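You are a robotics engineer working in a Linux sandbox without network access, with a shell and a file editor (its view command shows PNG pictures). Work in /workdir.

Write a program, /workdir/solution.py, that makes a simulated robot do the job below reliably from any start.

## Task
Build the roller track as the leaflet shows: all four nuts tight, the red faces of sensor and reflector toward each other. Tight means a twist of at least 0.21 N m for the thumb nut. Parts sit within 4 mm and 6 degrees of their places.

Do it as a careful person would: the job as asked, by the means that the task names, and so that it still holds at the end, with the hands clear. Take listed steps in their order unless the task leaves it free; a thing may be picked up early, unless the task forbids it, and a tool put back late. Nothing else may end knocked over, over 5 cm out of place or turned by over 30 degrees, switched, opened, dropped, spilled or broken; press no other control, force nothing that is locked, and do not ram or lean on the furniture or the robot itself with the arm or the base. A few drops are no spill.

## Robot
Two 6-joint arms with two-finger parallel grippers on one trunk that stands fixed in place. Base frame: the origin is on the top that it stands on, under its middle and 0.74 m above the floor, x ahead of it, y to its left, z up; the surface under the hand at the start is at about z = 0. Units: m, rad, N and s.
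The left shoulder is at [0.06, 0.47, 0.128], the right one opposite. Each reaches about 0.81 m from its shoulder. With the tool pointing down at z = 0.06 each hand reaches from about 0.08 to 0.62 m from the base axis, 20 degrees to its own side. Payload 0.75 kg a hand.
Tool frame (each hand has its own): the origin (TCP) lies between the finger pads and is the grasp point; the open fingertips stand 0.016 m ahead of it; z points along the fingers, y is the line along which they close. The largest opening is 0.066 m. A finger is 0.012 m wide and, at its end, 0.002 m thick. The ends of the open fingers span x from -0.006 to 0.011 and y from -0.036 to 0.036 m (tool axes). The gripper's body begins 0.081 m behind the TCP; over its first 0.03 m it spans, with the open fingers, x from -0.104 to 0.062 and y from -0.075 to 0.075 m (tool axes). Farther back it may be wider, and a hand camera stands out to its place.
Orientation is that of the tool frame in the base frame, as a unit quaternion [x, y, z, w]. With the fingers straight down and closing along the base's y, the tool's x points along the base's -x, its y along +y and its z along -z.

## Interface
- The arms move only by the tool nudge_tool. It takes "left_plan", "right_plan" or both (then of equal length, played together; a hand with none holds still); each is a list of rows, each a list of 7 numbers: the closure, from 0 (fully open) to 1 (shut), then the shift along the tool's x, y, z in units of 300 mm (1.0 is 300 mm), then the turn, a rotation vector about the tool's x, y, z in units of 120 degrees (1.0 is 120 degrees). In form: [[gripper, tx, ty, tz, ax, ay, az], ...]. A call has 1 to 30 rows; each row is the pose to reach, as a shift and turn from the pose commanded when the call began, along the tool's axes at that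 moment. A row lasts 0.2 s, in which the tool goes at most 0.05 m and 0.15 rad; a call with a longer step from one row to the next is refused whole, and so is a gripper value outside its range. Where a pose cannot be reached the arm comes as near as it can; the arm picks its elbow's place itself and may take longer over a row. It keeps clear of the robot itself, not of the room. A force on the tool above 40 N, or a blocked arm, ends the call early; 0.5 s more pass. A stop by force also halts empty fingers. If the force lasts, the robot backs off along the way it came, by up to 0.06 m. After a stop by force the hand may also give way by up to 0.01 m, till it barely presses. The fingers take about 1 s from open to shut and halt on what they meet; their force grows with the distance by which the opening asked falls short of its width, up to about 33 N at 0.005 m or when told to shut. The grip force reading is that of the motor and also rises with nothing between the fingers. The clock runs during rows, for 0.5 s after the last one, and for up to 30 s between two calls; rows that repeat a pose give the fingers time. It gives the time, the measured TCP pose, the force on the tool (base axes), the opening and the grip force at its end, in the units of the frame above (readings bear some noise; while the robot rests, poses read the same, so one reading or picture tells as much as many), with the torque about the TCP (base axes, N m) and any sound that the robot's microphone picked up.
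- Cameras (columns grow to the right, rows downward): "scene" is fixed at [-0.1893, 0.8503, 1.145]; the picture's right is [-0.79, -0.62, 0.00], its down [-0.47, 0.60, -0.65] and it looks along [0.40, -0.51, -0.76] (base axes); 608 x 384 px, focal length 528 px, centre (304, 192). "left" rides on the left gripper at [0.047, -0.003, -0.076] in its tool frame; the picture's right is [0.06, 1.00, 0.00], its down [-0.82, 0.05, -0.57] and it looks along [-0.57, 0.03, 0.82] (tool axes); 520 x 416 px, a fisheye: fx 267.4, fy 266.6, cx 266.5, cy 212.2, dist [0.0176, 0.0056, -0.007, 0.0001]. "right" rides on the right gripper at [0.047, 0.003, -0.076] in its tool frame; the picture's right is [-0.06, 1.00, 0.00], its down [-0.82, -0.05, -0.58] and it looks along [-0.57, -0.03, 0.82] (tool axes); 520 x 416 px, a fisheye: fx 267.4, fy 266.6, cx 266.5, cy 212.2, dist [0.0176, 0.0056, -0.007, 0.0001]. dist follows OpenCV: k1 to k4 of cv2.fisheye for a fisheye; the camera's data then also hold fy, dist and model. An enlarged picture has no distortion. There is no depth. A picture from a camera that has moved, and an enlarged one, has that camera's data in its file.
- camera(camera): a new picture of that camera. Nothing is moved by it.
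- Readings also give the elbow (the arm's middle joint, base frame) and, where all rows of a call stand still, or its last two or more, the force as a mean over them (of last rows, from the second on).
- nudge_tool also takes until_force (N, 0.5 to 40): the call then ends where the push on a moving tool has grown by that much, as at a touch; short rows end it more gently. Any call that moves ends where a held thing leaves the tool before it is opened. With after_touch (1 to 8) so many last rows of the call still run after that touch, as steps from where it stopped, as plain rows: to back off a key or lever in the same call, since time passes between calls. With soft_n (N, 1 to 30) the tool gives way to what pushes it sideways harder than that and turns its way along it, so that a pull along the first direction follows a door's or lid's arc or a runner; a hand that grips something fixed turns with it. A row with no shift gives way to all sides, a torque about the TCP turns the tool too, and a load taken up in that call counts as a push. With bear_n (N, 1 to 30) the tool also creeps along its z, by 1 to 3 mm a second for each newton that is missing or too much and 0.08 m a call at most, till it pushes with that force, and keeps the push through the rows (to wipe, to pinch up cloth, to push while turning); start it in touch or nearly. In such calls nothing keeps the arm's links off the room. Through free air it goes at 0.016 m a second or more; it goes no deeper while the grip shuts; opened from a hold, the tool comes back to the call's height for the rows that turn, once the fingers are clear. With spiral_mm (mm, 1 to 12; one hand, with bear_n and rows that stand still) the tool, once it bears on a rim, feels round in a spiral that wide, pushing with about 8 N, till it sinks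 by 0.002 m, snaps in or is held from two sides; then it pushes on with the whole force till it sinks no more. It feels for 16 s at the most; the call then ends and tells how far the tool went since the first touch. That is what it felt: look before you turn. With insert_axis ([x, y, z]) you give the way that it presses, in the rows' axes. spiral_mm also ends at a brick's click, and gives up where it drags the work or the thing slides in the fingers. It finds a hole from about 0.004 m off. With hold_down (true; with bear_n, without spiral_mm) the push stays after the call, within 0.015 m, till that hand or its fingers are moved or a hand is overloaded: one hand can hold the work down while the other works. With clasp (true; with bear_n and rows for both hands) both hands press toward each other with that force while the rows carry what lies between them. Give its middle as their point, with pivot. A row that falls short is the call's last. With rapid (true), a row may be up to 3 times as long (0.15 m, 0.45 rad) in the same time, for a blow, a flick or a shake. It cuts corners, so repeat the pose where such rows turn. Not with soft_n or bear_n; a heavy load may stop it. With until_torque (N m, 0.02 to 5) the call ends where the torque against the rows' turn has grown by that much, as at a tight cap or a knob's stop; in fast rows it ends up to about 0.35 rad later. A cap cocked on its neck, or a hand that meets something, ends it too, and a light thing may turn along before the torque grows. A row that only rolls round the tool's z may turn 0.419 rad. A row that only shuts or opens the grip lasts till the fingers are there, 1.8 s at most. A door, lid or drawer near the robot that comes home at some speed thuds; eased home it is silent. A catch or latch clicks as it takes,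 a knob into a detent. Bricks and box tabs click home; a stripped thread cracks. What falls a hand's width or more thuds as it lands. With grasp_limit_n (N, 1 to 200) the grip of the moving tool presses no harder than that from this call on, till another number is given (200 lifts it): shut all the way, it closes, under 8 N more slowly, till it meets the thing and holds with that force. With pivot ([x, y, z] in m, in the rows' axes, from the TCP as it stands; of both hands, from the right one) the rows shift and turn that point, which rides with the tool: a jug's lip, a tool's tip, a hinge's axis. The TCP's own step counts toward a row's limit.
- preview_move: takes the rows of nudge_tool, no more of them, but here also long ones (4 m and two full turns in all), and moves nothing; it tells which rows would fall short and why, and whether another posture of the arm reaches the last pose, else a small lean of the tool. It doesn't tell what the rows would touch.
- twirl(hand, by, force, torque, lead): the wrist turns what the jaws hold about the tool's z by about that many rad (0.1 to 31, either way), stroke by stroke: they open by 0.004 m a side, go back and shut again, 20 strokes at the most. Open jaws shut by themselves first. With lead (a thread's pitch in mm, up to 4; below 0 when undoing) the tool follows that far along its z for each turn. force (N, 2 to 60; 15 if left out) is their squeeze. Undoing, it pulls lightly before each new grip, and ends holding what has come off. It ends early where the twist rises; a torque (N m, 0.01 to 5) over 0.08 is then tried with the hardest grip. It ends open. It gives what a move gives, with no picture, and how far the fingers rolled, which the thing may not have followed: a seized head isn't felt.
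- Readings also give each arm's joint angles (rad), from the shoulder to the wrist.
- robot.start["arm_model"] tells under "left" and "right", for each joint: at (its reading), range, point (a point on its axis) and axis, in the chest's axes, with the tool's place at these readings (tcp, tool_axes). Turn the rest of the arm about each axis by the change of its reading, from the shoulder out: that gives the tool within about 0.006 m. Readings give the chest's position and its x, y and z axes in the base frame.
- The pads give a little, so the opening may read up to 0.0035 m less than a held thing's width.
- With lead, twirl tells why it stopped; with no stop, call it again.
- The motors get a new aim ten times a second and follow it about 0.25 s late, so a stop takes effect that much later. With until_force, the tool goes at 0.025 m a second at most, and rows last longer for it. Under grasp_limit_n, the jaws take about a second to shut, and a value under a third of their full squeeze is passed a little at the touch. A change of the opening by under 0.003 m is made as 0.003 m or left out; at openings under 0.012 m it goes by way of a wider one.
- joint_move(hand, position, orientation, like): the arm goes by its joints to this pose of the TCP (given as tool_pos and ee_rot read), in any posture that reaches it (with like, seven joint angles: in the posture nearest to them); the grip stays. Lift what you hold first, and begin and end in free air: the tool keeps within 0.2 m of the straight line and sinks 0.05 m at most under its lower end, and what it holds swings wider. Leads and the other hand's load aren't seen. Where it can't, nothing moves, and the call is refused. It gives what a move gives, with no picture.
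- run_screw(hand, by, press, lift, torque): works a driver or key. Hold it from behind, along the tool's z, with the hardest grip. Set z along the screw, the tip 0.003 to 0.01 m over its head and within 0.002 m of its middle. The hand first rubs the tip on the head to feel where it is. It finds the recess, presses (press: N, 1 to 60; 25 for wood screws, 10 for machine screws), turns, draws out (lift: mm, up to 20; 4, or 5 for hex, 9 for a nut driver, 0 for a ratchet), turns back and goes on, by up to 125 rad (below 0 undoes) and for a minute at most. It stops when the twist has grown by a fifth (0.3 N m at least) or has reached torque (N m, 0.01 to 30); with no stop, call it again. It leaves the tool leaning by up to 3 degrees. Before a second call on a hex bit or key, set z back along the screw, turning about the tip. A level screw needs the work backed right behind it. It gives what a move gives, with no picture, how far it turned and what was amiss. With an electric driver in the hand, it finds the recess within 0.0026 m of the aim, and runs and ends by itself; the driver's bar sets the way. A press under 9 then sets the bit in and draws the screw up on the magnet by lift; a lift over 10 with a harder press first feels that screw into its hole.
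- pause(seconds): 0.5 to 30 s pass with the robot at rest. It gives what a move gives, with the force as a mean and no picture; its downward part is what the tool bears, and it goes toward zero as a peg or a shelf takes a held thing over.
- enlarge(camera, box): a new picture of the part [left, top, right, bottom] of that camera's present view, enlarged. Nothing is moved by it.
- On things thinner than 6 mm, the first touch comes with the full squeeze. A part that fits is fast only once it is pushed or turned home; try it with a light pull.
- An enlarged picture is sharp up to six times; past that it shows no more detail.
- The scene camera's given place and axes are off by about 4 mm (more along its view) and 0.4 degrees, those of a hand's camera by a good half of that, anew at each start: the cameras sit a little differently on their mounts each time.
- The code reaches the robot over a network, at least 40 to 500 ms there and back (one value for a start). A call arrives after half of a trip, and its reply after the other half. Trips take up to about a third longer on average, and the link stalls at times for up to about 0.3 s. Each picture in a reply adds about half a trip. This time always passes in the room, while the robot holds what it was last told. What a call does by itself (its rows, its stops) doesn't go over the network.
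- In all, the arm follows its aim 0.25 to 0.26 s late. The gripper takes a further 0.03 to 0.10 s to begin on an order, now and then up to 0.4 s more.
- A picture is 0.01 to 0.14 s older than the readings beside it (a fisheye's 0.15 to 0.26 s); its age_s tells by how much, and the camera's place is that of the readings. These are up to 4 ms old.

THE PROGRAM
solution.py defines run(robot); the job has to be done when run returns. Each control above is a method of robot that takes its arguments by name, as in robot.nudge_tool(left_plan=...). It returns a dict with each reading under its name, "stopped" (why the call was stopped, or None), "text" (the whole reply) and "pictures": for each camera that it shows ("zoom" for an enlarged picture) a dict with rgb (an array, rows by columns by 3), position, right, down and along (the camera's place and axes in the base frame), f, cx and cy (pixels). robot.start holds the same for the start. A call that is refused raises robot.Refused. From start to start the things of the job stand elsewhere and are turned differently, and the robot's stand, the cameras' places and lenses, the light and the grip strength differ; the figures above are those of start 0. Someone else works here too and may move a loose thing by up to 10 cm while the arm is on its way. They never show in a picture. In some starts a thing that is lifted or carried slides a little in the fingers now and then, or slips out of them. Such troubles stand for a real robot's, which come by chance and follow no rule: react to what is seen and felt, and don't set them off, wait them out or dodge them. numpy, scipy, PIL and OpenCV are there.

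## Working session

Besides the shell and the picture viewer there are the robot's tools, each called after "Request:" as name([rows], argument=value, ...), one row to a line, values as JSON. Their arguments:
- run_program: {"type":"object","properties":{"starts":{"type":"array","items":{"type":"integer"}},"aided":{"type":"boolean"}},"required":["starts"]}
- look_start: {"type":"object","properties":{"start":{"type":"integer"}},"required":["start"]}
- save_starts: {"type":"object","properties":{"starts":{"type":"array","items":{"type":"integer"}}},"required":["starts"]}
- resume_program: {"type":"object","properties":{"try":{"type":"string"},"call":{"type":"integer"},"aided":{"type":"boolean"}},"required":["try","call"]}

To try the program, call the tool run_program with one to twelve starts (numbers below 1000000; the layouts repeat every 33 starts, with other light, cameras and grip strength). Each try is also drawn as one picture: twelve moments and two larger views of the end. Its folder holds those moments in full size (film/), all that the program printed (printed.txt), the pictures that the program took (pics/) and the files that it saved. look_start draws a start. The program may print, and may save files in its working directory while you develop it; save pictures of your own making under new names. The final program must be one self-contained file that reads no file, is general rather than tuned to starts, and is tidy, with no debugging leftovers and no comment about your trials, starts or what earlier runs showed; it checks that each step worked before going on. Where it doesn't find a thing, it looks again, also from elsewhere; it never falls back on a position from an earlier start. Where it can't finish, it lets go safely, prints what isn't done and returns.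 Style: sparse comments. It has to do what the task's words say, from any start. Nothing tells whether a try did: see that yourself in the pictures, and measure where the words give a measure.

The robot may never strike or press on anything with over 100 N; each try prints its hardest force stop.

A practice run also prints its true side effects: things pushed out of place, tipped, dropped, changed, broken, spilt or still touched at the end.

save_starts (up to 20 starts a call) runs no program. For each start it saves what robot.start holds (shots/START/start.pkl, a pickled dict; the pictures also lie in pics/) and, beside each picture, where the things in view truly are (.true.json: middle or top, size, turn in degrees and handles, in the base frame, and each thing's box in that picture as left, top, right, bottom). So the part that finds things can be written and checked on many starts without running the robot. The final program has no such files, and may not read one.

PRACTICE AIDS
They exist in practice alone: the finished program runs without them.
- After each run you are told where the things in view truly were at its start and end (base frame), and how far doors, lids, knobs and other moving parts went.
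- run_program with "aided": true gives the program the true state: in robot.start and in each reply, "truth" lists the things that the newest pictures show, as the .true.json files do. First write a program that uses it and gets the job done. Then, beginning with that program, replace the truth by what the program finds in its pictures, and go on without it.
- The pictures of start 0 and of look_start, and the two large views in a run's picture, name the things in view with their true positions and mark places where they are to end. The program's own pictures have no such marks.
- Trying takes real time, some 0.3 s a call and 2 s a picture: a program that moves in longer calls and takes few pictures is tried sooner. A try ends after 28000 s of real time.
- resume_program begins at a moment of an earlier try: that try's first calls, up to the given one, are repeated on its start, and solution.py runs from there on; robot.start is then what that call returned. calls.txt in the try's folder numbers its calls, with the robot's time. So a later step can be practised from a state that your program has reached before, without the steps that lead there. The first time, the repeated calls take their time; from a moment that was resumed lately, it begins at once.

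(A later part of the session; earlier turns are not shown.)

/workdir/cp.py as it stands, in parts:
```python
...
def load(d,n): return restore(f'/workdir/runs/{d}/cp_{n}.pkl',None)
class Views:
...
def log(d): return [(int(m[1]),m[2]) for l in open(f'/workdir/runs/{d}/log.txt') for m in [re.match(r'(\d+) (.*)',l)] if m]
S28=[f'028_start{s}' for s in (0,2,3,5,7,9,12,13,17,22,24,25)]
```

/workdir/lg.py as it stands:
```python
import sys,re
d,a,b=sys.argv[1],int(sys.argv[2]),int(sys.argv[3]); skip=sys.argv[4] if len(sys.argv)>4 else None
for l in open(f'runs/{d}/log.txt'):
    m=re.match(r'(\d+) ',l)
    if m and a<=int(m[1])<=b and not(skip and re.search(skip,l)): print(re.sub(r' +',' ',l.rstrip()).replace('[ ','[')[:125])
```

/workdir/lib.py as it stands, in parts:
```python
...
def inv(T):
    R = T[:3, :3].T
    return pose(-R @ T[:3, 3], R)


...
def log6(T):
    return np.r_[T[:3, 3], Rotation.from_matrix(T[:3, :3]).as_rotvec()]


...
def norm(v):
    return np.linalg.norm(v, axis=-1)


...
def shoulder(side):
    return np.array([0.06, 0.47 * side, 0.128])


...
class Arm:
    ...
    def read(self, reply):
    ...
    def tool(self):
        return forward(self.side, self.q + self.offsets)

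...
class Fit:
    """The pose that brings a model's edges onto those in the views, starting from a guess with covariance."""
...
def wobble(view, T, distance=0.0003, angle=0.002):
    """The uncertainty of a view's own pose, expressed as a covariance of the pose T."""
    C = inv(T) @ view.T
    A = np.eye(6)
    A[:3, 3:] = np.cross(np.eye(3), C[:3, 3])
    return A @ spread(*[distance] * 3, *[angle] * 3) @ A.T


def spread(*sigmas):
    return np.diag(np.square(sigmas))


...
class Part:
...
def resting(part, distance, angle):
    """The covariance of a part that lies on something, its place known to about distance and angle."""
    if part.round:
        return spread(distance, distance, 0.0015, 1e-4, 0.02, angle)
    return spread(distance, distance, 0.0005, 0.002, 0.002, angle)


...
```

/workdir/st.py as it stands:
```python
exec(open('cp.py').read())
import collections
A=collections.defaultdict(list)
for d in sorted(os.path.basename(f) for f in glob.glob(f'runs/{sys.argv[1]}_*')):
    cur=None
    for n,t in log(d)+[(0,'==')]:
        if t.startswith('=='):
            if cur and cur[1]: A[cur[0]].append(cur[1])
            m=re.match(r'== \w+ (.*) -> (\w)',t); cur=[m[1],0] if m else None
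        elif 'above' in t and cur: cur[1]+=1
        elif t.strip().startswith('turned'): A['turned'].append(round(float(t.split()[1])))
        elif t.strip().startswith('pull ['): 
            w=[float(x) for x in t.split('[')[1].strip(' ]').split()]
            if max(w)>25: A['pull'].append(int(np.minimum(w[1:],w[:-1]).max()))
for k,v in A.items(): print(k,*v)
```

```bash
cd /workdir
cat t67.py; cat cp.py; cat st2.py; cat vw2.py; cat off.py
```

```text
import pickle,numpy as np
np.set_printoptions(precision=2,suppress=True,linewidth=150)
R=pickle.load(open('v/rows.pkl','rb'))
def b0(r): return r[4]**.3*r[5]**.7
def b1(r):
    g=r[6]; e=[g[1]*.6+g[3]*.4,g[2]*.6+g[4]*.4]
    return r[4]**.2*(g[0]+.1)**.3*(.6*max(e)+.4*min(e))**.5
for b in (b0,b1):
    keep=[]
    for r in sorted(R,key=lambda r:-b(r)):
        if not any(k[:2]==r[:2] and np.linalg.norm((np.linalg.inv(k[2])@r[2])[:2,3]*[.15,1])<.022 for k in keep): keep.append(r)
    t=[r for r in keep if r[3]<.014]; f=[r for r in keep if r[3]>=.014]
    print(len(t),np.sort([b(r) for r in t])[:14],'\n',len(f),np.sort([b(r) for r in f])[::-1][:30])
for r in t[-7:]+f[:26]: print(r[0][9:],r[1],np.round(r[2][:2,3],3),'e%.3f b%.2f s%.2f'%(r[3],b(r),r[4]),np.array(r[6]),'%.2f'%r[7])
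import glob,re,gzip,pickle,os,sys
exec(open('/workdir/lib.py').read()); exec(open('/workdir/spy.py').read())
np.set_printoptions(precision=3)
def note(*w):
    if VERB: print(*w)
VERB=False
def cps(d): return sorted(int(re.search(r'cp_(\d+)',f)[1]) for f in glob.glob(f'/workdir/runs/{d}/cp_*.pkl'))
def load(d,n): return restore(f'/workdir/runs/{d}/cp_{n}.pkl',None)
class Views:
    def __init__(s,d,job=None): s.R={r['n']:r for r in pickle.load(open(f'/workdir/runs/{d}/views.pkl','rb'))}; s.job=job
    def __iter__(s): return iter(s.R)
    def __getitem__(s,n):
        r=s.R[n]
        class A: pass
        a=A(); a.name=r['arm']; a.side=1 if a.name=='left' else -1; a.offsets,a.mount,a.bench=r['offsets'],r['mount'],r['bench']
        if s.job: a=s.job.arms[a.side<0]
        v=object.__new__(View); v.arm=a
        for k in ('q','opening','rgb','focal','centre','dist','on_tool'): setattr(v,k,r[k])
        v.image=cv2.GaussianBlur(v.rgb.astype(np.float32),(0,0),.7); v.update(); v.r=r
        return v
def log(d): return [(int(m[1]),m[2]) for l in open(f'/workdir/runs/{d}/log.txt') for m in [re.match(r'(\d+) (.*)',l)] if m]
S28=[f'028_start{s}' for s in (0,2,3,5,7,9,12,13,17,22,24,25)]
exec(open('cp.py').read())
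least=int(sys.argv[2]); only=sys.argv[3] if len(sys.argv)>3 else ''
for d in sorted(os.path.basename(f) for f in glob.glob(f'runs/{sys.argv[1]}_*')):
    cur=None
    for n,t in log(d)+[(0,'==')]:
        if t.startswith('=='):
            if cur and len(cur[1])>=least and 'brake' not in cur[0] and only in cur[0]:
                print(d[9:],cur[0],' '.join('(%.1f,%.1f/%.1f z%.0f)'%(a[0][0],a[0][1],a[0][4],max(a[0][2],a[0][5])) for a in cur[1][-11:] if a),'END',np.round(cur[1][-1][-1][[0,1,4]],1) if cur[1][-1] else '')
            cur=[t[3:],[]]
        elif 'above' in t and cur: cur[1].append([])
        elif 'level' in t and cur: cur[1][-1].append(np.array(t.split('[')[1].split(']')[0].split(),float))
exec(open('cp.py').read())
import off
def show(v,over=True):
    im=np.clip((v.rgb/v.arm.bench)**.7*[150,170,150]*1.1,0,255).astype('u1')[...,::-1].copy(); r=v.r
    L=[(Part(k,T),T,(0,200,0)) for k,T,*f in r['parts'] or []] if not r['held'] else [(Part(r['held'][0],np.eye(4)),v.tool@inv(r['held'][1]),(0,0,255))]
    for p,T,c in L*over:
        for u in v.project(apply(T,p.edges(apply(inv(T),v.T[:3,3])).arrays()[0])):
            if 0<=u[0]<519 and 0<=u[1]<415: im[int(u[1]+.5),int(u[0]+.5)]=c
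    cv2.putText(im,str(r['n']),(4,16),0,.6,(0,255,255),2); return im
if __name__=='__main__':
    V=Views(sys.argv[1]); N=[int(n) for n in sys.argv[2:]]
    off.tile([show(V[n]) for n in N],min(len(N),int(os.environ.get('COLS',3))),sc=float(os.environ.get('SC',1)))
from lib import *
import pickle,glob,json,time,os
from lay import truth
np.set_printoptions(suppress=True,linewidth=190,precision=3)
NAMES={'slotted rail':'rail','guide strip':'strip','plain roller':'roller','brake roller':'brake roller','thumb nut':'nut','end stop':'end stop','light sensor':'sensor','reflector':'reflector'}
def true_parts(things):
    out=[]
    for t in things:
        k=NAMES.get(t['name'])
        if k: out.append(Part(k,planar(*t['centre'][:2],max(0,t['centre'][2]-SIZES[k][2]/2) if 'roller' in k else 0,np.radians(t['yaw'])+(PI/2 if 'roller' in k or k=='end stop' else 0))))
    return out
class FakeArm:
    def __init__(s,n): s.name=n; s.side=1 if n=='left' else -1; s.offsets=np.zeros(6); s.mount=np.zeros(6)
def load(f):
    L=[l for l in pickle.load(open(f,'rb')) if l[0] in('left','right')]
    arms=[FakeArm('left'),FakeArm('right')]; views=[]
    for n,q,tag,op,p,e in L:
        a=arms[n=='right']; a.q=q; a.opening=op; views.append(View(a,p)); views[-1].tag=tag if isinstance(tag,str) else ''
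    for a in arms: a.bench=bench_colour([v.rgb for v in views if v.arm is a and v.tag in('survey','start','first','')])
    return arms,views
def draw(v,edges=None,T=None,im=None,col=(0,0,255),sc=1):
    if im is None:
        im=np.clip(v.rgb/v.arm.bench*[150,180,150],0,255).astype('u1')[...,::-1].copy()
        im[v.free==0]//=2
        if sc!=1: im=cv2.resize(im,None,fx=sc,fy=sc,interpolation=cv2.INTER_CUBIC)
    if edges is not None:
      for u in v.project(apply(T,edges(apply(inv(T),v.T[:3,3])).arrays()[0])): cv2.circle(im,tuple(np.int32(np.round((u+.5)*sc-.5))),0 if sc<3 else 1,col,-1)
    return im
def crop(v,im,P,h,sc):
    c=np.int32((v.project(np.array(P))+.5)*sc); im=cv2.copyMakeBorder(im,*[h]*4,cv2.BORDER_CONSTANT); c=np.clip(c,0,[520*sc,416*sc])
    return im[c[1]:c[1]+2*h,c[0]:c[0]+2*h]
def tile(ims,cols,f='v/a.png',sc=1):
    ims=list(ims)
    while len(ims)%cols: ims.append(ims[0]*0)
    im=np.vstack([np.hstack(ims[k:k+cols]) for k in range(0,len(ims),cols)])
    cv2.imwrite(f,im if sc==1 else cv2.resize(im,None,fx=sc,fy=sc,interpolation=cv2.INTER_AREA))
def calibrated(s):
    f=sorted(glob.glob(f'runs/*_start{s}/log.pkl'))[-1]
    arms,views=load(f); c=f[:-7]+'cal.npz'; C=Calibration(arms)
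    if os.path.exists(c):
        d=np.load(c); C.x,C.covariance=d['x'],d['c']
        for arm,own in zip(arms,C.x[3:].reshape(2,12)): arm.offsets,arm.mount=own[:6],own[6:]
    else:
        order=views[:4][::-1]+views[4:] if views[0].tag else [views[i] for i in (4,14,15,5,16,6,17,7,18,8,19,9,3,13,0,1,2,10,11,12)]
        for v in order: C.add(v)
        np.savez(c,x=C.x,c=C.covariance)
    for v in views: v.update()
    return arms,views,C
SURVEYED=(0,2,3,4,7,8,9,10,12,13,15,16); OLD=(1,5,6,17,21,22,30)
def aligned(s,views):
    f=f'v/align{s}.npy'; P=true_parts(truth(s))
    if not os.path.exists(f):
        A=[]
        for p in P:
            if p.kind not in('nut','end stop'): continue
            for v in views:
                if norm(v.T[:3,3]-p.middle)<.45 and v.sees(v.project(apply(p.T,p.points))).all():
                    t=Fit([v],p.edges,p.T,spread(.006,.006,.0001,.001,.001,.03),(14,9,5,3,2)); e=t.T[:3,3]-p.T[:3,3]
                    if t.score>.55: A+=[[1,0,-p.T[1,3],e[0]],[0,1,p.T[0,3],e[1]]]
        A=np.array(A); np.save(f,np.linalg.lstsq(A[:,:3],A[:,3],rcond=None)[0])
    x=np.load(f)
    for p in P: p.T=planar(x[0],x[1],0,x[2])@p.T
    return P
```

```bash
cd /workdir && cat t66.py; ls v/cands_* | head -30; timeout 100 python st.py 028 | tail -30
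```

```text
exec(open('cp.py').read())
from lay import truth
rows=[]
for d in S28:
    j=load(d,55); V=Views(d,j); s=int(d[9:])
    for _,n,N,C,known in pickle.load(open(f'v/cands_{d}.pkl','rb')):
        jj=load(d,n); vs=[V[k] for k in N]
        others=[p for p in jj.cell.parts if p.kind!='roller' or p.fitted]; boxes=[b for p in others for b in p.boxes()]
        ref=known+([planar(*t['centre'][:2],0,np.radians(t['yaw']+90)) for t in truth(s) if t['name']=='plain roller'] if n==55 else [])
        for li,score,T,fs in C:
            p=Part('roller',T); near=best_views(vs,p,4)
            if not near or any(p.overlaps(o) for o in others): continue
            f=Fit(near,p.edges,T,resting(p,.001,.01),(2.5,),boxes); x=f.points[:,0]; ax=np.abs(x)
            cap=np.abs(ax-.0735)<1e-6; axle=ax>.0765; sil=~cap&~axle
            g=[f.agree[m].sum()/(m.sum()+3) for m in (sil,cap&(x>0),cap&(x<0),axle&(x>0),axle&(x<0))]
            e=min([(norm((inv(R)@T)[:3,3]*[.6,1,0])+.1*abs(wrap(yaw_of(R)-yaw_of(T),PI))) for R in ref]+[1])
            rows.append((d,n,T,e,score,fs,g,min(norm(v.T[:3,3]-p.middle) for v in near)))
pickle.dump(rows,open('v/rows.pkl','wb'))
v/cands_028_start0.pkl
v/cands_028_start12.pkl
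v/cands_028_start13.pkl
v/cands_028_start17.pkl
v/cands_028_start2.pkl
v/cands_028_start22.pkl
v/cands_028_start24.pkl
v/cands_028_start25.pkl
v/cands_028_start3.pkl
v/cands_028_start5.pkl
v/cands_028_start7.pkl
v/cands_028_start9.pkl
rail 1 1 1 1 1 2 4 1 1 1 1 1 1 1 2 1 1 1 1 1 1 1 1
roller 1 1 1 1 1 2 1 1 1 1 1 1 1 1 1 4 1 1 1 1 1 1 1 1 1 1 1 1 1 1 1 1 1 1 1 1
brake roller 1 9 7 14 1 1 1 1 1 1 1 1
strip 6 1 6 16 10 2 1 1 1 2 1
pull 38 36 41 50 56 40 41 45 38 42 39 39 43 40 42 41 38 38 48
turned 38 38 37 37 40 36 38 36 37 38 37 37 36 36 38 37 37 36 36
nut 3 3 1 1 1 2 2 2 1 1 1 1 2 2 2 1 1 1 1
end stop 2 2 2 2
sensor 9 2 3 2
reflector 8 1 1
```

```bash
cd /workdir && sed -i "s/ and 'brake' not in cur\[0\]//" st2.py && timeout 100 python st2.py 028 4 | cut -c1-420; timeout 100 python t67.py | head -24
```

```text
12 right brake roller -> roller 4 0.7 tilt 8 (0.1,1.7/0.9 z0) (-0.1,1.3/1.1 z0) (0.1,1.3/0.9 z2) (0.3,0.5/0.8 z1) (0.2,0.2/-0.0 z-1) (-1.7,1.0/0.5 z1) (-0.4,1.8/1.2 z2) (-2.6,1.2/0.0 z5) (1.9,-1.4/0.1 z4) END [2.2 0.6 0.9]
12 right brake roller -> roller 4 0.7 tilt 8 (0.7,0.1/0.5 z2) (-0.1,0.4/-0.2 z0) (0.1,0.0/0.7 z4) (0.0,3.1/2.2 z-1) (-0.0,0.7/-0.1 z-2) (-1.2,1.6/0.7 z3) (0.5,1.4/2.1 z0) END [-0.1  2.1  0.8]
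12 right brake roller -> roller 4 0.7 tilt 8 (0.3,0.4/0.1 z1) (0.9,0.4/0.2 z3) (-1.1,-0.0/-0.0 z3) (0.2,0.1/0.7 z2) (-0.2,-2.0/-1.6 z1) (-2.9,1.7/0.5 z7) (2.2,-0.7/-0.8 z-2) (-3.0,-0.2/-2.4 z7) (1.8,0.4/0.8 z4) (-1.0,-1.1/-0.8 z1) (2.4,-2.6/-1.7 z2) END [ 1.6 -1.3  0.1]
17 left rail -> far rail 0.4 tilt 8 (0.0,1.1/1.6 z10) (1.2,-0.6/-0.4 z6) (1.0,1.0/-0.0 z7) (-0.0,-0.6/-0.9 z1) END [-0.  -0.5 -0.5]
22 left roller -> roller 3 0.4 tilt 0 (-0.6,0.7/-0.6 z7) (-1.1,-0.8/-0.9 z6) (0.6,-2.1/-2.7 z6) (-0.1,0.4/1.5 z4) END [ 0.4 -0.5  0.2]
22 left strip -> far strip 0.1 tilt 8 (-0.4,-0.3/0.9 z5) (-0.0,1.8/0.3 z6) (2.2,2.3/1.0 z6) (0.8,-0.1/-0.7 z6) (1.5,0.9/0.4 z6) (-1.6,-1.0/-0.1 z2) END [-0.7 -0.6 -0.8]
22 right sensor -> sensor 0.4 tilt 8 (1.8,-0.8/-0.7 z5) (1.5,-0.6/-0.5 z5) (0.3,-1.3/-1.2 z5) (-0.3,0.7/0.7 z5) (1.2,-0.6/-0.5 z5) (-0.3,-0.6/-0.7 z8) (1.6,-0.5/-0.7 z4) (-0.4,-0.6/-0.5 z8) (1.6,-0.6/-0.8 z3) END [ 1.3 -0.6 -0.7]
22 left reflector -> reflector 0.8 tilt 16 (0.7,-0.5/-0.4 z6) (-0.2,1.6/0.7 z5) (2.4,0.7/0.7 z6) (0.3,0.9/1.1 z8) (2.3,-0.0/0.2 z5) (0.4,-0.8/-0.7 z5) (0.5,0.7/0.8 z5) (-1.2,1.6/1.5 z4) END [-1.7  0.7  0.8]
25 left strip -> far strip 3.8 tilt 25 (0.0,1.2/0.9 z5) (0.3,0.8/0.5 z6) (1.8,-0.0/-0.7 z6) (1.6,0.7/0.1 z7) (2.3,0.7/0.9 z7) (-1.2,-0.4/-1.0 z4) END [-1.2 -0.4 -0.7]
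25 left strip -> near strip 2.4 tilt 16 (-2.2,1.7/2.3 z4) (-1.7,-0.2/-0.7 z4) (-0.6,-0.6/-1.2 z4) (-1.1,-1.4/-2.7 z4) (2.1,0.6/0.7 z4) (-2.6,0.4/1.1 z4) (2.6,2.0/-0.2 z2) (-0.8,-1.9/-0.5 z3) (1.9,-1.2/0.4 z3) (-0.8,1.8/3.0 z4) (-0.2,0.1/0.9 z4) END [-1.  -0.2  0.7]
25 left strip -> near strip 2.2 tilt 16 (-1.6,-1.9/-1.3 z4) (-0.2,0.5/0.9 z4) (-1.2,1.2/0.9 z4) (-1.5,-0.0/0.2 z4) (0.2,-1.3/-1.2 z4) (-1.8,0.0/-0.6 z4) (-1.6,0.8/1.5 z4) (-1.1,-0.9/-0.0 z4) (-1.3,-2.0/-0.9 z4) (2.9,-0.5/-0.0 z4) END [ 3.4 -0.4 -1.4]
71 [0.36 0.4  0.41 0.42 0.45 0.47 0.47 0.48 0.48 0.5  0.5  0.5  0.51 0.51] 
 295 [0.87 0.86 0.85 0.84 0.75 0.75 0.74 0.73 0.72 0.7  0.7  0.69 0.69 0.67 0.67 0.66 0.66 0.66 0.65 0.63 0.62 0.61 0.6  0.6  0.57 0.57 0.55 0.54 0.54
 0.52]
72 [0.27 0.3  0.36 0.36 0.37 0.38 0.39 0.39 0.39 0.4  0.41 0.41 0.41 0.42] 
 294 [0.69 0.69 0.68 0.67 0.67 0.67 0.66 0.66 0.65 0.65 0.62 0.62 0.62 0.61 0.6  0.6  0.59 0.56 0.55 0.51 0.5  0.45 0.42 0.39 0.37 0.36 0.35 0.35 0.34
 0.33]
3 55 [ 0.34 -0.42] e0.000 b0.39 s0.63 [0.01 0.9  0.64 0.19 0.83] 0.34
24 55 [0.46 0.8 ] e0.002 b0.38 s0.35 [0.46 0.06 0.75 0.   0.12] 0.49
25 163 [ 0.33 -0.43] e0.006 b0.37 s0.46 [0.   0.82 0.82 0.21 0.85] 0.52
13 147 [ 0.35 -0.25] e0.002 b0.36 s0.44 [0.   0.86 0.71 0.84 0.24] 0.42
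2 170 [ 0.3  -0.31] e0.010 b0.36 s0.44 [0.03 0.71 0.55 0.8  0.18] 0.59
22 272 [ 0.46 -0.09] e0.010 b0.30 s0.60 [0.32 0.   0.52 0.   0.  ] 0.39
22 200 [ 0.46 -0.09] e0.014 b0.27 s0.63 [0.34 0.   0.4  0.   0.  ] 0.39
2 157 [0.16 0.07] e0.066 b0.69 s0.74 [0.55 0.81 0.75 0.26 0.81] 0.26
3 138 [ 0.12 -0.  ] e0.014 b0.69 s0.58 [0.59 0.79 0.86 0.2  0.9 ] 0.28
0 258 [ 0.22 -0.  ] e0.291 b0.68 s0.61 [0.91 0.78 0.52 0.28 0.5 ] 0.36
17 177 [ 0.13 -0.  ] e0.025 b0.67 s0.61 [0.58 0.71 0.86 0.03 0.86] 0.28
0 150 [ 0.21 -0.  ] e0.037 b0.67 s0.69 [0.63 0.75 0.75 0.1  0.67] 0.29
0 150 [0.11 0.04] e0.083 b0.67 s0.73 [0.53 0.74 0.75 0.15 0.81] 0.28
2 227 [0.2  0.24] e0.151 b0.66 s0.80 [0.6  0.32 0.86 0.   0.88] 0.35
2 227 [ 0.14 -0.  ] e0.035 b0.66 s0.70 [0.56 0.67 0.75 0.08 0.81] 0.28
24 134 [ 0.13 -0.  ] e0.025 b0.65 s0.59 [0.7  0.86 0.4  0.82 0.  ] 0.29
2 157 [0.2  0.24] e0.024 b0.65 s0.84 [0.6  0.34 0.82 0.   0.78] 0.35
17 187 [ 0.13 -0.  ] e0.140 b0.62 s0.57 [0.92 0.84 0.07 0.68 0.  ] 0.33
```

```bash
cd /workdir && cat > t70.py <<'E'
exec(open('cp.py').read())
for d in S28:
    L=log(d); V=None
    for i,(n,t) in enumerate(L):
        if t.startswith('==') and ('strip ->' in t or 'rail ->' in t):
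            R=[m for m,u in L[i+1:i+5] if u.startswith('refine')]
            if len(R)<2: continue
            V=V or Views(d); vs=[V[m] for m in R[:2]]; kind=t.split()[2]
            seq=[]; 
            for m,u in L[i+1:]:
                if u.startswith('=='): break
                if 'level 0.007' in u: seq.append(np.array(u.split('[')[1].split(']')[0].split(),float))
            # part pose before second view
            P=min([(Part(k,T)) for k,T,f in vs[1].r['parts'] if k==kind and not f],key=lambda p:norm(p.middle-vs[1].tool[:3,3]))
            one=Fit(vs[1:],P.edges,P.T,resting(P,.0015,.011)+wobble(vs[1],P.T),(6,4,2.5))
            two=Fit(vs,P.edges,P.T,spread(.004,.004,.003,.004,.01,.03),(6,4,2.5,2))
            top=Fit(vs[:1],P.edges,P.T,spread(.004,.004,.003,.004,.004,.03),(6,4,2.5,2))
            s=np.sign((inv(P.T)@vs[1].T)[0,3])
            f=lambda g:np.round((log6(inv(one.T)@g.T)*1e3)[[0,2,4]]*[-s,1,-s],1)
            print(d[9:],t[3:34],'r%.2f'%norm(P.middle-shoulder(vs[0].arm.side)),'two',f(two),'top',f(top),'n',len(seq),'zb',np.round(np.mean([max(a[2],a[5]) for a in seq[:-1]]),1) if len(seq)>1 else '', 'end',np.round(seq[-1][0],1) if seq else '')
E
timeout 500 python t70.py
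```

```text
0 left rail -> far rail 2.3 tilt  r0.36 two [ 0.4 -0.2 -8.9] top [ 0.3 -1.3  1.6] n 1 zb  end 0.0
0 left rail -> near rail 0.0 tilt r0.35 two [ 0.2 -0.1 -1.4] top [ 0.6 -0.2 -0.4] n 1 zb  end -0.1
2 left rail -> far rail 0.6 tilt  r0.39 two [ 0.   0.1 -1.5] top [-0.  -0.7  0.8] n 1 zb  end -0.0
2 left rail -> near rail 0.0 tilt r0.40 two [ 0.1 -0.  -2.1] top [-0.1  0.6  0.4] n 1 zb  end 0.4
3 right rail -> far rail 0.8 tilt r0.50 two [ 0.3 -0.5 -7.8] top [ 0.2 -0.4 -0. ] n 2 zb 3.5 end -0.1
3 left rail -> near rail 0.5 tilt r0.43 two [ 0.1 -0.1 -2. ] top [ 0.2 -0.6 -0.1] n 1 zb  end 0.3
3 left strip -> far strip 3.5 til r0.38 two [-1.1 -0.8 -2.4] top [ 0.4  1.1 -0.2] n 2 zb 5.7 end 0.3
3 left strip -> near strip 0.7 ti r0.41 two [-0.1  1.   6.5] top [-0.8  1.2  0.3] n 1 zb  end -1.5
5 right rail -> far rail 1.5 tilt r0.60 two [ 0.1 -0.1 -2.9] top [-0.1 -1.   1.5] n 1 zb  end -0.4
5 left rail -> near rail 2.5 tilt r0.51 two [ 1.2 -0.7 -2.4] top [ 0.4  0.1 -0.9] n 0 zb  end 
7 right rail -> far rail 1.4 tilt r0.57 two [ 0.1 -0.3 -1.6] top [ 0.1 -0.8  0.3] n 1 zb  end -0.3
7 right rail -> near rail 2.1 til r0.60 two [ 0.2 -0.6 -1.9] top [ 0.3 -1.  -0. ] n 1 zb  end -0.1
7 left strip -> [ 0.2 -0. ] 2.5 t r0.40 two [ 0.2 -0.   1. ] top [-0.2  0.2 -0.1] n 0 zb  end 
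7 right strip -> far strip 0.0 ti r0.50 two [ 2.4 -1.7  0.6] top [ 2.3 -2.  -0.6] n 1 zb  end -1.2
7 left strip -> [ 0.2 -0. ] 2.5 t r0.47 two [-0.3 -0.  -1.7] top [ 0.  -0.1  0.1] n 0 zb  end 
7 right strip -> near strip 0.0 t r0.50 two [ 2.2 -1.6 -1.3] top [ 2.1 -1.5 -0.9] n 1 zb  end -0.7
9 right rail -> far rail 5.0 tilt r0.28 two [ 0.1  0.4 -4.8] top [-0.1 -0.5  0.9] n 1 zb  end -0.5
9 right rail -> near rail 1.3 til r0.60 two [ 0.2  0.  -9.6] top [-0.  -0.5  0.3] n 1 zb  end 0.2
9 right strip -> far strip 5.1 ti r0.60 two [-1.3  0.3 -1.5] top [ 3.2 -5.3  1. ] n 4 zb 4.2 end -1.9
9 left strip -> [0.2 0. ] 3.5 til r0.51 two [ 0.5 -0.7 -1.5] top [ 1.1 -1.3  0.2] n 0 zb  end 
9 right strip -> near strip 0.0 t r0.51 two [0.1 0.1 0.5] top [ 0.4 -0.3  0.5] n 1 zb  end -0.2
12 left rail -> far rail 0.9 tilt  r0.38 two [ 0.  -0.2 -1.8] top [-0.1 -0.8  0.5] n 1 zb  end 0.3
12 left rail -> near rail 0.0 tilt r0.42 two [-0.2  0.3  0.6] top [-0.1  0.2  0.4] n 1 zb  end 0.4
13 left rail -> far rail 0.7 tilt  r0.31 two [ 0.2 -0.3 -2.3] top [ 0.1 -0.8  0.8] n 1 zb  end -0.0
13 left rail -> near rail 0.0 tilt r0.36 two [ 0.3 -0.4 -4.1] top [ 0.3 -0.4 -0.3] n 2 zb 5.5 end 0.2
17 left rail -> far rail 0.4 tilt  r0.47 two [-0.3  0.4  3.6] top [-0.6 -0.5  1.3] n 4 zb 7.4 end -0.0
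17 left rail -> near rail 0.6 tilt r0.37 two [-0.1  0.2 -1.5] top [-0.1 -1.9  2.2] n 1 zb  end 0.5
22 left rail -> far rail 0.2 tilt  r0.37 two [ 0.3  0.2 -8.9] top [-0.2 -1.   1.3] n 1 zb  end 0.1
22 left rail -> near rail 0.0 tilt r0.35 two [ 0.  -0.1 -4.8] top [-0.2 -0.5  1.6] n 1 zb  end -0.3
22 left strip -> far strip 0.1 til r0.37 two [-0.4  1.   5.3] top [ 1.  -1.2 -0.1] n 6 zb 5.5 end -1.6
22 left strip -> near strip 0.0 ti r0.34 two [ 1.8 -0.8  1.4] top [ 1.9 -0.8 -1.2] n 2 zb 4.2 end 0.0
24 left rail -> far rail 0.9 tilt  r0.35 two [ 0.3 -0.4 -9. ] top [-0.  -1.4  1.8] n 1 zb  end -0.2
24 left rail -> near rail 1.1 tilt r0.35 two [ 0.1 -0.1 -3.7] top [-0.1 -1.3  2.6] n 1 zb  end 0.0
25 left rail -> [0.1 0. ] 3.3 tilt r0.47 two [ 0.   0.  -2.6] top [-0.3  0.3  1.7] n 0 zb  end 
25 right rail -> far rail 0.8 tilt r0.52 two [ 0.6 -0.6 -1.9] top [ 0.7 -1.4 -1. ] n 2 zb 5.9 end -0.5
25 left rail -> near rail 0.5 tilt r0.43 two [  0.3   0.3 -10.3] top [-0.2 -1.   1.1] n 1 zb  end -0.2
25 left strip -> far strip 3.8 til r0.40 two [-1.1 -1.2  0.6] top [-0.6 -0.7 -0. ] n 6 zb 6.3 end -1.2
25 left strip -> near strip 2.4 ti r0.60 two [-1.9  1.8  2.3] top [ 2.5 -4.8  1.2] n 30 zb 3.9 end -1.0
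25 left strip -> near strip 2.2 ti r0.60 two [-1.7  1.4  1.6] top [-1.4 -0.2  1.5] n 27 zb 4.0 end 2.8
```

```bash
cd /workdir && cat > t67.py <<'E'
import pickle,numpy as np
np.set_printoptions(precision=2,suppress=True,linewidth=150)
R=pickle.load(open('v/rows.pkl','rb'))
def ev(r): g=r[6]; return .3*r[5]+.45*min(g[1:3])+.25*max(g[1:3])
def b(r): return r[4]**.3*ev(r)**.7
keep=[]
for r in sorted(R,key=lambda r:-b(r)):
    if not any(k[:2]==r[:2] and np.linalg.norm((np.linalg.inv(k[2])@r[2])[:2,3]*[.15,1])<.022 for k in keep): keep.append(r)
t=[r for r in keep if r[3]<.014]; f=[r for r in keep if r[3]>=.014]
print(len(t),np.sort([b(r) for r in t])[:14],'\n',len(f),np.sort([b(r) for r in f])[::-1][:40])
for r in t[-6:]+f[17:34]: print(r[0][9:],r[1],np.round(r[2][:2,3],3),'e%.3f b%.2f s%.2f'%(r[3],b(r),r[4]),np.array(r[6]),'%.2f'%r[7])
E
python t67.py; for k in rail roller strip nut "end stop" sensor reflector; do echo "$k:" $(grep -h " confirm $k" runs/028_*/log.txt | sed "s/.*confirm $k//" | awk '{print $1"/"$2}' | sort -t/ -k2 -n | head -9); done; grep -h "parts" runs/028_*/log.txt | tr '\n' ' '
```

```text
72 [0.3  0.34 0.35 0.4  0.47 0.47 0.5  0.51 0.52 0.53 0.54 0.55 0.56 0.57] 
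 293 [0.74 0.73 0.72 0.71 0.71 0.7  0.68 0.66 0.65 0.64 0.64 0.64 0.64 0.64 0.63 0.6  0.6  0.6  0.5  0.48 0.46 0.44 0.43 0.42 0.42 0.42 0.42 0.41 0.4
 0.4  0.39 0.39 0.39 0.38 0.38 0.38 0.37 0.37 0.37 0.37]
24 134 [ 0.14 -0.13] e0.001 b0.47 s0.66 [0.65 0.8  0.06 0.64 0.  ] 0.30
0 117 [0.11 0.04] e0.007 b0.47 s0.39 [0.32 0.68 0.51 0.09 0.19] 0.27
22 272 [0.11 0.02] e0.002 b0.40 s0.29 [0.57 0.86 0.14 0.73 0.  ] 0.27
24 55 [0.46 0.8 ] e0.002 b0.35 s0.35 [0.46 0.06 0.75 0.   0.12] 0.49
22 272 [ 0.46 -0.09] e0.010 b0.34 s0.60 [0.32 0.   0.52 0.   0.  ] 0.39
22 200 [ 0.46 -0.09] e0.014 b0.30 s0.63 [0.34 0.   0.4  0.   0.  ] 0.39
22 215 [0.16 0.03] e0.015 b0.60 s0.47 [0.63 0.86 0.55 0.74 0.  ] 0.27
17 187 [ 0.13 -0.  ] e0.140 b0.50 s0.57 [0.92 0.84 0.07 0.68 0.  ] 0.33
2 170 [ 0.3  -0.28] e0.022 b0.48 s0.42 [0.18 0.63 0.39 0.83 0.  ] 0.56
0 258 [ 0.46 -0.49] e0.045 b0.46 s0.31 [0.56 0.85 0.39 0.48 0.04] 0.27
17 177 [0.18 0.22] e0.024 b0.44 s0.53 [0.82 0.   0.8  0.   0.57] 0.34
12 55 [0.64 0.83] e0.698 b0.43 s0.62 [0.09 0.61 0.32 0.   0.2 ] 0.55
2 227 [ 0.29 -0.19] e0.205 b0.42 s0.61 [0.8  0.25 0.   0.   0.  ] 0.30
22 200 [ 0.51 -0.13] e0.176 b0.42 s0.51 [0.12 0.71 0.27 0.   0.  ] 0.44
0 55 [0.26 0.8 ] e0.476 b0.42 s0.33 [0.24 0.75 0.35 0.   0.15] 0.49
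24 55 [0.64 0.83] e0.342 b0.42 s0.67 [0.03 0.69 0.2  0.18 0.28] 0.55
22 272 [ 0.51 -0.13] e0.175 b0.41 s0.48 [0.11 0.7  0.29 0.   0.  ] 0.44
0 55 [0.62 0.84] e0.798 b0.40 s0.69 [0.11 0.6  0.21 0.01 0.18] 0.55
2 285 [ 0.29 -0.19] e0.299 b0.40 s0.75 [0.67 0.31 0.   0.   0.  ] 0.31
25 55 [0.63 0.73] e0.752 b0.39 s0.68 [0.09 0.49 0.28 0.06 0.16] 0.55
22 200 [0.32 0.1 ] e0.205 b0.39 s0.59 [0.   0.67 0.25 0.   0.  ] 0.32
2 170 [ 0.53 -0.16] e0.272 b0.39 s0.58 [0.07 0.53 0.27 0.16 0.  ] 0.56
17 187 [0.35 0.1 ] e0.158 b0.38 s0.71 [0.   0.72 0.17 0.   0.  ] 0.31
rail: 128/0.8 108/0.82 150/0.84 120/0.9 148/0.91 121/0.92 121/0.92 118/0.93 120/0.93
roller: 24/0.31 42/0.39 42/0.43 42/0.46 42/0.48 76/0.54 76/0.56 76/0.57 76/0.57
strip: 116/0.92 118/0.93 118/0.94 118/0.94 116/0.95 118/0.95 126/0.96 104/0.97 120/0.97
nut: 56/0.36 59/0.54 55/0.58 55/0.63 55/0.64 56/0.64 56/0.64 56/0.66 56/0.67
end stop: 72/1.0 72/1.0 72/1.0 72/1.0
sensor: 79/0.41 79/0.41 79/0.51 74/0.9
reflector: 79/0.93 79/0.95 79/0.97
55 parts 16 55 parts 16 55 parts 16 55 parts 16 55 parts 16 55 parts 16 55 parts 16 55 parts 16 55 parts 16 55 parts 16 55 parts 16 55 parts 16 
```

```bash
cd /workdir && for k in "end stop" sensor reflector; do timeout 100 python st2.py 028 1 "$k ->" | grep -v "\-> \[" | cut -c1-260; done; python lg.py 028_start22 1060 1200 | grep -E "in hand|plate|==|refine|confirm" | head -40
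```

```text
22 right end stop -> end stop 0.0 tilt 0 (3.6,2.2/2.6 z8) (-1.0,1.0/1.3 z2) END [-1.   1.1  1. ]
25 right end stop -> end stop 0.0 tilt 0 (2.4,1.4/0.9 z7) (-1.5,0.0/0.2 z1) END [-1.   0.7  0.9]
7 right end stop -> end stop 0.0 tilt 0 (1.5,0.5/0.3 z8) (-1.1,0.3/0.4 z0) END [-0.9  0.4  0.4]
9 right end stop -> end stop 0.0 tilt 0 (-1.1,0.3/-0.2 z7) (0.7,-0.2/-0.4 z-0) END [ 0.8 -0.1  0. ]
22 right sensor -> sensor 0.4 tilt 8 (1.8,-0.8/-0.7 z5) (1.5,-0.6/-0.5 z5) (0.3,-1.3/-1.2 z5) (-0.3,0.7/0.7 z5) (1.2,-0.6/-0.5 z5) (-0.3,-0.6/-0.7 z8) (1.6,-0.5/-0.7 z4) (-0.4,-0.6/-0.5 z8) (1.6,-0.6/-0.8 z3) END [ 1.3 -0.6 -0.7]
25 right sensor -> sensor 0.0 tilt 0 (0.0,-1.8/-1.8 z7) (-0.3,0.8/0.8 z-2) END [-0.6  0.6  0.5]
7 right sensor -> sensor 1.6 tilt 8 (1.0,-1.4/-1.4 z5) (2.7,-0.9/-0.9 z8) (0.0,-0.1/-0.1 z1) END [-0.2 -0.3 -0.2]
9 right sensor -> sensor 2.4 tilt 4 (0.3,-0.5/-0.5 z5) (0.2,0.6/0.6 z0) END [0.2 0.8 0.8]
22 left reflector -> reflector 0.8 tilt 16 (0.7,-0.5/-0.4 z6) (-0.2,1.6/0.7 z5) (2.4,0.7/0.7 z6) (0.3,0.9/1.1 z8) (2.3,-0.0/0.2 z5) (0.4,-0.8/-0.7 z5) (0.5,0.7/0.8 z5) (-1.2,1.6/1.5 z4) END [-1.7  0.7  0.8]
25 right reflector -> reflector 0.0 tilt 0 (-0.6,-1.2/-1.2 z1) END [-1.1 -0.6 -0.7]
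7 right reflector -> reflector 0.0 tilt 0 (-0.8,-0.2/-0.2 z0) END [-1.3 -0.3 -0.3]
1060 in hand sensor 60 0.88 [-0.1 -0.1 0.1 0.2 -1.4 0.6]
1062 in hand sensor 62 0.85 [-0.4 -0.1 -0.2 -0.2 1.9 0.8]
1066 == right sensor -> sensor 0.5 tilt 8
1069 refine sensor 74 0.66 [2.8 -0.8 0.1 0.1 -0.3 -5.8]
1071 refine sensor 79 0.37 [0.3 0.4 0.1 0.1 0. 0.3]
1080 refine sensor 82 0.91 [0.8 0.3 -0.1 -0.1 1. 32.1]
1080 == right sensor -> sensor 0.4 tilt 8
1082 refine sensor 74 0.52 [0.4 0.4 0.1 0.1 -0. -36. ]
1084 refine sensor 79 0.4 [-0.2 0.1 0.1 0.1 0.1 2.3]
1090 in hand sensor 58 0.42 SLID [-14.2 -0. -2.6 -0.4 188.2 1. ]
1094 in hand sensor 12 0.51 [0. 0. -0. -1.2 5.8 0.1]
1094 plate 22 0.88 [0.8 0.3 0.2]
1100 in hand sensor 12 0.53 [0. 0.1 0. -1.8 6.3 0.2]
1100 plate 18 0.79 [0.8 -0. 0.3]
1102 in hand sensor 58 0.23 [-0.5 0. -0.4 0.7 8.7 0.6]
1102 plate 19 0.92 [0.4 0.2 0.3]
1108 in hand sensor 58 0.2 [-0.3 0.1 -0.1 -1.4 10.3 1.3]
1108 plate 18 0.8 [0.8 -0. 0.4]
1110 in hand sensor 58 0.22 [-0.6 0. 0.1 -2.1 15.2 -0.4]
1110 plate 21 0.9 [0.7 0.3 0.2]
1116 in hand sensor 58 0.15 [-0. -0. -0.2 0.1 9.2 -0. ]
1116 plate 18 0.81 [1. -0. 0.3]
1118 in hand sensor 12 0.51 [0. 0.1 -0. -1.6 6.3 0.4]
1118 plate 19 0.88 [0.8 0.2 0.2]
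1124 in hand sensor 12 0.52 [0. 0.1 -0.1 -1.2 7.8 0.9]
1124 plate 18 0.84 [0.8 -0. 0.2]
1126 in hand sensor 12 0.5 [0. 0.1 0. -1.3 3.4 0.6]
1126 plate 21 0.89 [0.8 0.3 0.4]
1132 in hand sensor 58 0.27 [0.7 0.1 -0.4 -1.6 -6.2 2. ]
1132 plate 18 0.82 [0.7 -0. 0.4]
1134 in hand sensor 63 0.97 SLID [12.8 -0.3 3.9 9. -173.4 -6.3]
1134 plate 18 1.0 [0.7 0.2 0.4]
1140 in hand sensor 63 0.93 [-0.2 -0.2 -0.2 -0.5 8. -0.6]
1140 plate 21 0.89 [1. -0. 0.4]
1142 in hand sensor 63 0.96 [-0.3 -0.2 -0.2 -2.2 12.4 -0.4]
1142 plate 20 0.91 [0.5 -0. 0.1]
1148 in hand sensor 63 0.95 [-0.5 0. -0.1 -1.1 16.1 0.9]
1148 plate 19 0.77 [0.6 -0. 0.2]
1150 in hand sensor 63 0.92 [0.7 -0.7 -0.2 -11.7 -12.7 0.5]
1150 plate 18 0.75 [0.5 -0. 0.4]
```

```bash
cd /workdir && SC=0.8 COLS=3 timeout 100 python vw2.py 028_start22 1071 1084 1090 1102 1134 1140
```

```text
(no output)
```

View /workdir/v/a.png

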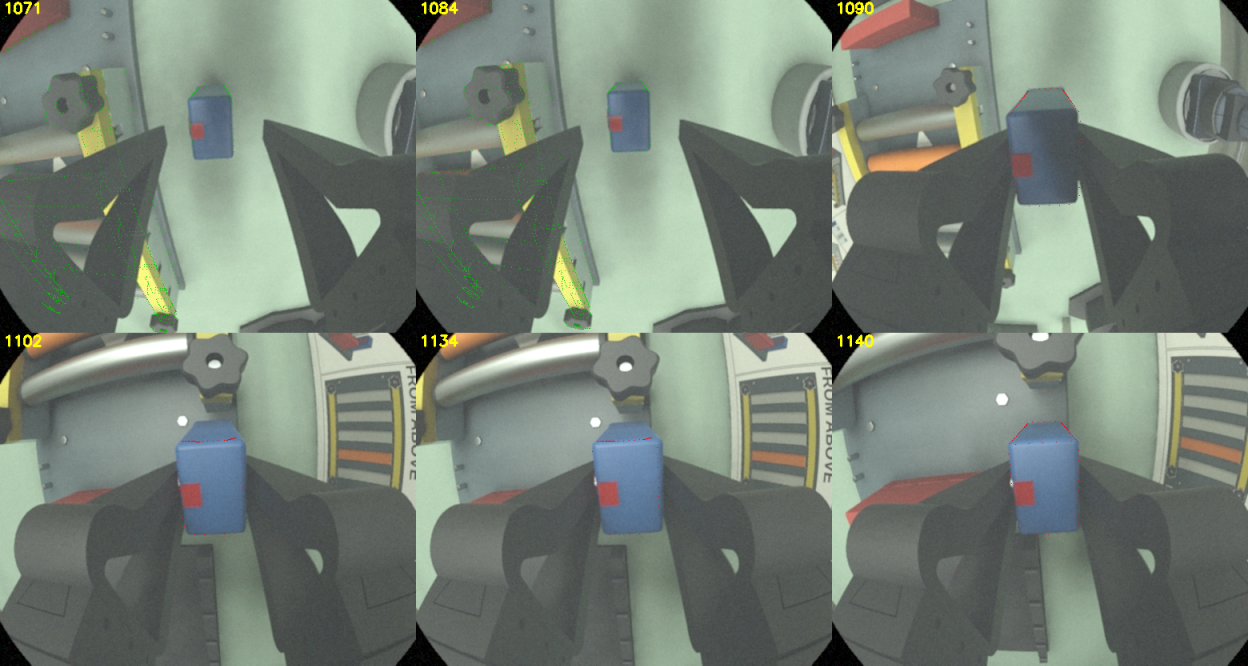

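```bash
cd /workdir && grep SLID runs/028_*/log.txt | sed 's/runs.028_start//; s/.log.txt//; s/in hand //' | cut -c1-90; for k in rail roller "brake roller" strip nut "end stop" sensor reflector; do echo "$k:" $(grep -h " in hand $k" runs/028_*/log.txt | sed "s/.*in hand $k//" | awk '{print $2}' | sort -n | awk '{a[NR]=$1} END{print NR, a[1],a[int(NR*.05)+1],a[int(NR*.25)+1],a[int(NR*.5)+1]}'); done; python lg.py 028_start9 1040 1080 | grep -E "in hand|==|refine|FAIL"
```

```text
12:378 roller 76 0.71 SLID [   2.1   -0.5    7.8    0.  -205.2   -4.9]
12:380 roller 76 0.73 SLID [   1.5    0.4    4.8   -0.  -145.1   10. ]
12:431 brake roller 76 0.75 SLID [   2.4   -0.1    6.6    0.  -174.1    4.1]
12:459 brake roller 73 0.74 SLID [   1.     0.1    4.2   -0.  -120.2   -1.8]
12:481 brake roller 75 0.66 SLID [   1.6   -0.1    5.9    0.  -149.1   -7.4]
12:491 brake roller 69 0.59 SLID [  0.9   0.2   3.8  -0.  -97.9   6. ]
12:507 brake roller 75 0.63 SLID [ -1.3   0.1  -3.5  -0.  100.1  -3. ]
12:515 brake roller 63 0.52 SLID [   1.7    0.1    7.1    0.  -166.4    0.3]
12:517 brake roller 55 0.58 SLID [   0.7   -2.3    6.2   -0.  -169.6  -57.4]
12:545 brake roller 42 0.69 SLID [   1.8   -0.6    7.6    0.  -233.3  -20.3]
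12:586 brake roller 76 0.77 SLID [   1.6   -0.5    4.6    0.  -137.8   -5.3]
12:616 brake roller 76 0.74 SLID [   1.6    0.1    5.4   -0.  -137.3   -3.9]
12:632 brake roller 76 0.77 SLID [   0.9    0.1    2.2   -0.  -109.2    0.4]
12:640 brake roller 76 0.7 SLID [  1.5   0.1   2.8  -0.  -84.7   0.4]
12:667 brake roller 66 0.24 SLID [   9.     0.3   -2.7   -0.  -199.    10.7]
12:669 brake roller 62 0.42 SLID [   6.1    1.5    5.     0.  -337.2   29.2]
12:683 brake roller 76 0.79 SLID [   3.4    0.1    5.9   -0.  -124.3    7.8]
12:730 brake roller 76 0.74 SLID [   1.3   -0.3    4.5   -0.  -140.9   -7.5]
12:760 brake roller 77 0.69 SLID [   1.4    0.2    4.6    0.  -126.2  -12.1]
12:788 brake roller 75 0.65 SLID [   1.4   -0.2    4.9   -0.  -132.1   -0.2]
12:804 brake roller 76 0.66 SLID [ -2.4  -0.9  -4.4   0.  144.6 -17.2]
12:808 brake roller 76 0.68 SLID [   1.4    0.4    4.7   -0.  -105.9    0.2]
12:810 brake roller 76 0.76 SLID [-1.3  0.1 -2.9  0.  61.  -0.7]
12:816 brake roller 76 0.68 SLID [-0.9 -0.3 -3.1  0.  85.6  2.7]
12:844 brake roller 77 0.66 SLID [   1.2    0.5    4.8   -0.  -152.7    2. ]
12:860 brake roller 63 0.53 SLID [   1.3   -2.6    6.8   -0.  -187.7  -75.6]
17:106 rail 172 0.56 SLID [ 9.3 -0.  -6.3  5.7 20.  -4.3]
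17:130 rail 162 0.84 SLID [-9.  -0.2  0.   0.4 68.7  1.7]
17:159 rail 169 0.74 SLID [-0.1  0.3 -2.5 -3.7 -3.6 -2.8]
22:263 roller 72 0.89 SLID [  0.2  -0.8   2.1   0.   16.7 -18.6]
22:315 roller 74 0.65 SLID [  1.6  -0.4  -5.2  -0.  -93.5   1.9]
22:667 nut 46 0.66 SLID [-1.2 -2.3  2.7 15.2 -8.6 -3.3]
22:690 nut 46 0.63 SLID [  0.6   0.7  -5.7  28.7 -19.6  -3.8]
22:785 nut 45 0.81 SLID [ -1.4   0.    5.3   0.8 -14.1 -14.9]
22:787 nut 45 0.71 SLID [  0.2  -0.1   0.4   4.1 -34.2 -84.8]
22:899 nut 45 0.87 SLID [-1.1 -2.4  4.4 -4.9  3.5 10.2]
22:1033 end stop 54 0.65 SLID [-0.1  0.1 -4.  -3.8 26.1  2.8]
22:1058 sensor 60 0.96 SLID [ -0.9  -0.4   3.8 -13.3  -4.5   8.2]
22:1090 sensor 58 0.42 SLID [-14.2  -0.   -2.6  -0.4 188.2   1. ]
22:1134 sensor 63 0.97 SLID [  12.8   -0.3    3.9    9.  -173.4   -6.3]
22:1199 reflector 51 0.67 SLID [  0.    1.6   1.6  33.8 -56.8 -30.7]
22:1217 reflector 51 0.62 SLID [ -2.9  -1.1   0.  -18.3  76.2  31.2]
22:1235 reflector 53 0.53 SLID [-2.3 -0.2 -4.3 -9.5 64.1  6.4]
25:86 rail 154 0.81 SLID [-0.7  0.5 -3.2 -0.8  8.5  2.3]
25:428 strip 82 0.95 SLID [   0.5    0.1    2.2   -2.6 -127.1   -7.1]
25:518 strip 69 0.86 SLID [   1.1    0.5   -1.1   -0.5 -138.4    7.3]
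25:712 nut 46 0.74 SLID [ -1.2   0.3   3.3   0.9 -33.2 -26.1]
25:1012 nut 44 0.83 SLID [ -0.3   1.1   3.5 -16.4  -9.4   8.5]
25:1120 nut 47 0.83 SLID [  0.3   0.2   1.5  31.3 -33.6 -94.5]
25:1126 nut 49 0.84 SLID [  0.3  -0.2   0.1   9.    4.2 -59.6]
25:1267 nut 46 0.76 SLID [ -0.4   1.3   4.6 -11.9  -5.    7.7]
25:1395 end stop 92 0.69 SLID [   8.2    0.1   -2.4    2.8 -129.5   22.1]
25:1510 reflector 50 0.41 SLID [  2.9   0.1   3.6   7.5 -35.   -6.7]
3:364 nut 45 0.83 SLID [ -0.9  -0.3   3.4   3.2 -15.4 -54.2]
3:565 nut 44 0.82 SLID [  1.2   1.4   5.5  -0.2   7.8 -12.9]
3:708 nut 46 0.53 SLID [ 2.7  0.2  4.2 -0.3  6.   2.5]
3:731 nut 45 0.49 SLID [ -1.1   0.5   2.4  -0.6 -19.   -7.4]
7:127 rail 143 0.76 SLID [ 0.2 -0.4  3.   5.7  9.7 -8.9]
7:257 roller 73 0.56 SLID [ -3.    0.1   4.3   0.   55.1 -20.9]
7:380 nut 45 0.82 SLID [ -1.7  -1.6   2.4  16.6  -6.8 -13. ]
7:529 nut 44 0.72 SLID [ -1.8  -1.7   5.1  24.4 -15.5  -1.3]
7:538 nut 44 0.82 SLID [  -0.6   -1.     0.4 -113.9   65.4   -5.4]
7:756 nut 45 0.73 SLID [ -0.7   0.8   4.5  -0.9 -34.3  -1.6]
7:765 nut 46 0.8 SLID [ -1.5   0.    0.8  -1.3 154.9   6.6]
7:770 nut 49 0.73 SLID [ -1.3   0.    1.3  -6.4 165.4  34.8]
7:923 sensor 56 0.22 SLID [  0.7   0.5   2.3   5.1   9.5 -14.5]
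7:929 sensor 59 0.22 SLID [  6.6   0.1   1.3   0.1 -68.1   3.1]
7:931 sensor 56 0.37 SLID [  0.2   1.    2.6  14.1  19.1 -18.9]
7:966 reflector 57 0.77 SLID [ -0.7  -0.6   0.7 -10.9 -45.1  11.3]
9:970 end stop 52 0.92 SLID [ 0.6 -0.1  2.4  9.1 -9.4 -6.5]
9:1032 sensor 63 0.35 SLID [  0.5  -1.2   2.  -26.1  -4.5 -20.1]
9:1065 reflector 82 0.61 SLID [  -2.5  -33.3    7.8 -286.5   85.2   31.5]
rail: 162 0.54 0.64 0.74 0.78
roller: 288 0.47 0.54 0.65 0.71
brake roller: 184 0.24 0.59 0.68 0.75
strip: 181 0.79 0.85 0.92 0.96
nut: 88 0.22 0.49 0.69 0.73
end stop: 37 0.57 0.62 0.73 0.83
sensor: 55 0.01 0.07 0.22 0.5
reflector: 36 0.22 0.26 0.5 0.6
1040 in hand sensor 63 0.35 [0.1 -0.4 0.1 -8.8 -2. 0.2]
1046 in hand sensor 63 0.26 [0.2 -0.4 -0.2 -7.4 -5. -0.5]
1048 in hand sensor 63 0.25 [0.2 -0.4 -0.1 -6.7 -4.2 0.4]
1054 refine sensor 82 0.88 [0.2 0.8 0.3 -0.2 0.2 10.4]
1054 == left reflector -> [0.2 0. ] 14.5 tilt 62
1057 refine reflector 31 0.7 [0. 1.9 0.1 -0.2 -0. 10.8]
1059 refine reflector 58 0.49 [0. 0.8 0.2 -0.2 -0.4 -21.9]
1065 in hand reflector 82 0.61 SLID [-2.5 -33.3 7.8 -286.5 85.2 31.5]
1067 in hand reflector 71 0.6 [0.1 0.9 0.4 6.8 0.4 0.6]
1069 in hand reflector 70 0.6 [-0.3 -0.1 0. -4.1 2. -0.7]
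1073 == right reflector -> reflector 0.0 tilt 0
1077 refine reflector 79 0.2 [1.9 1.4 0. -0.1 -0.2 -10.5]
1077 FAILED the reflector is not where it should be
```

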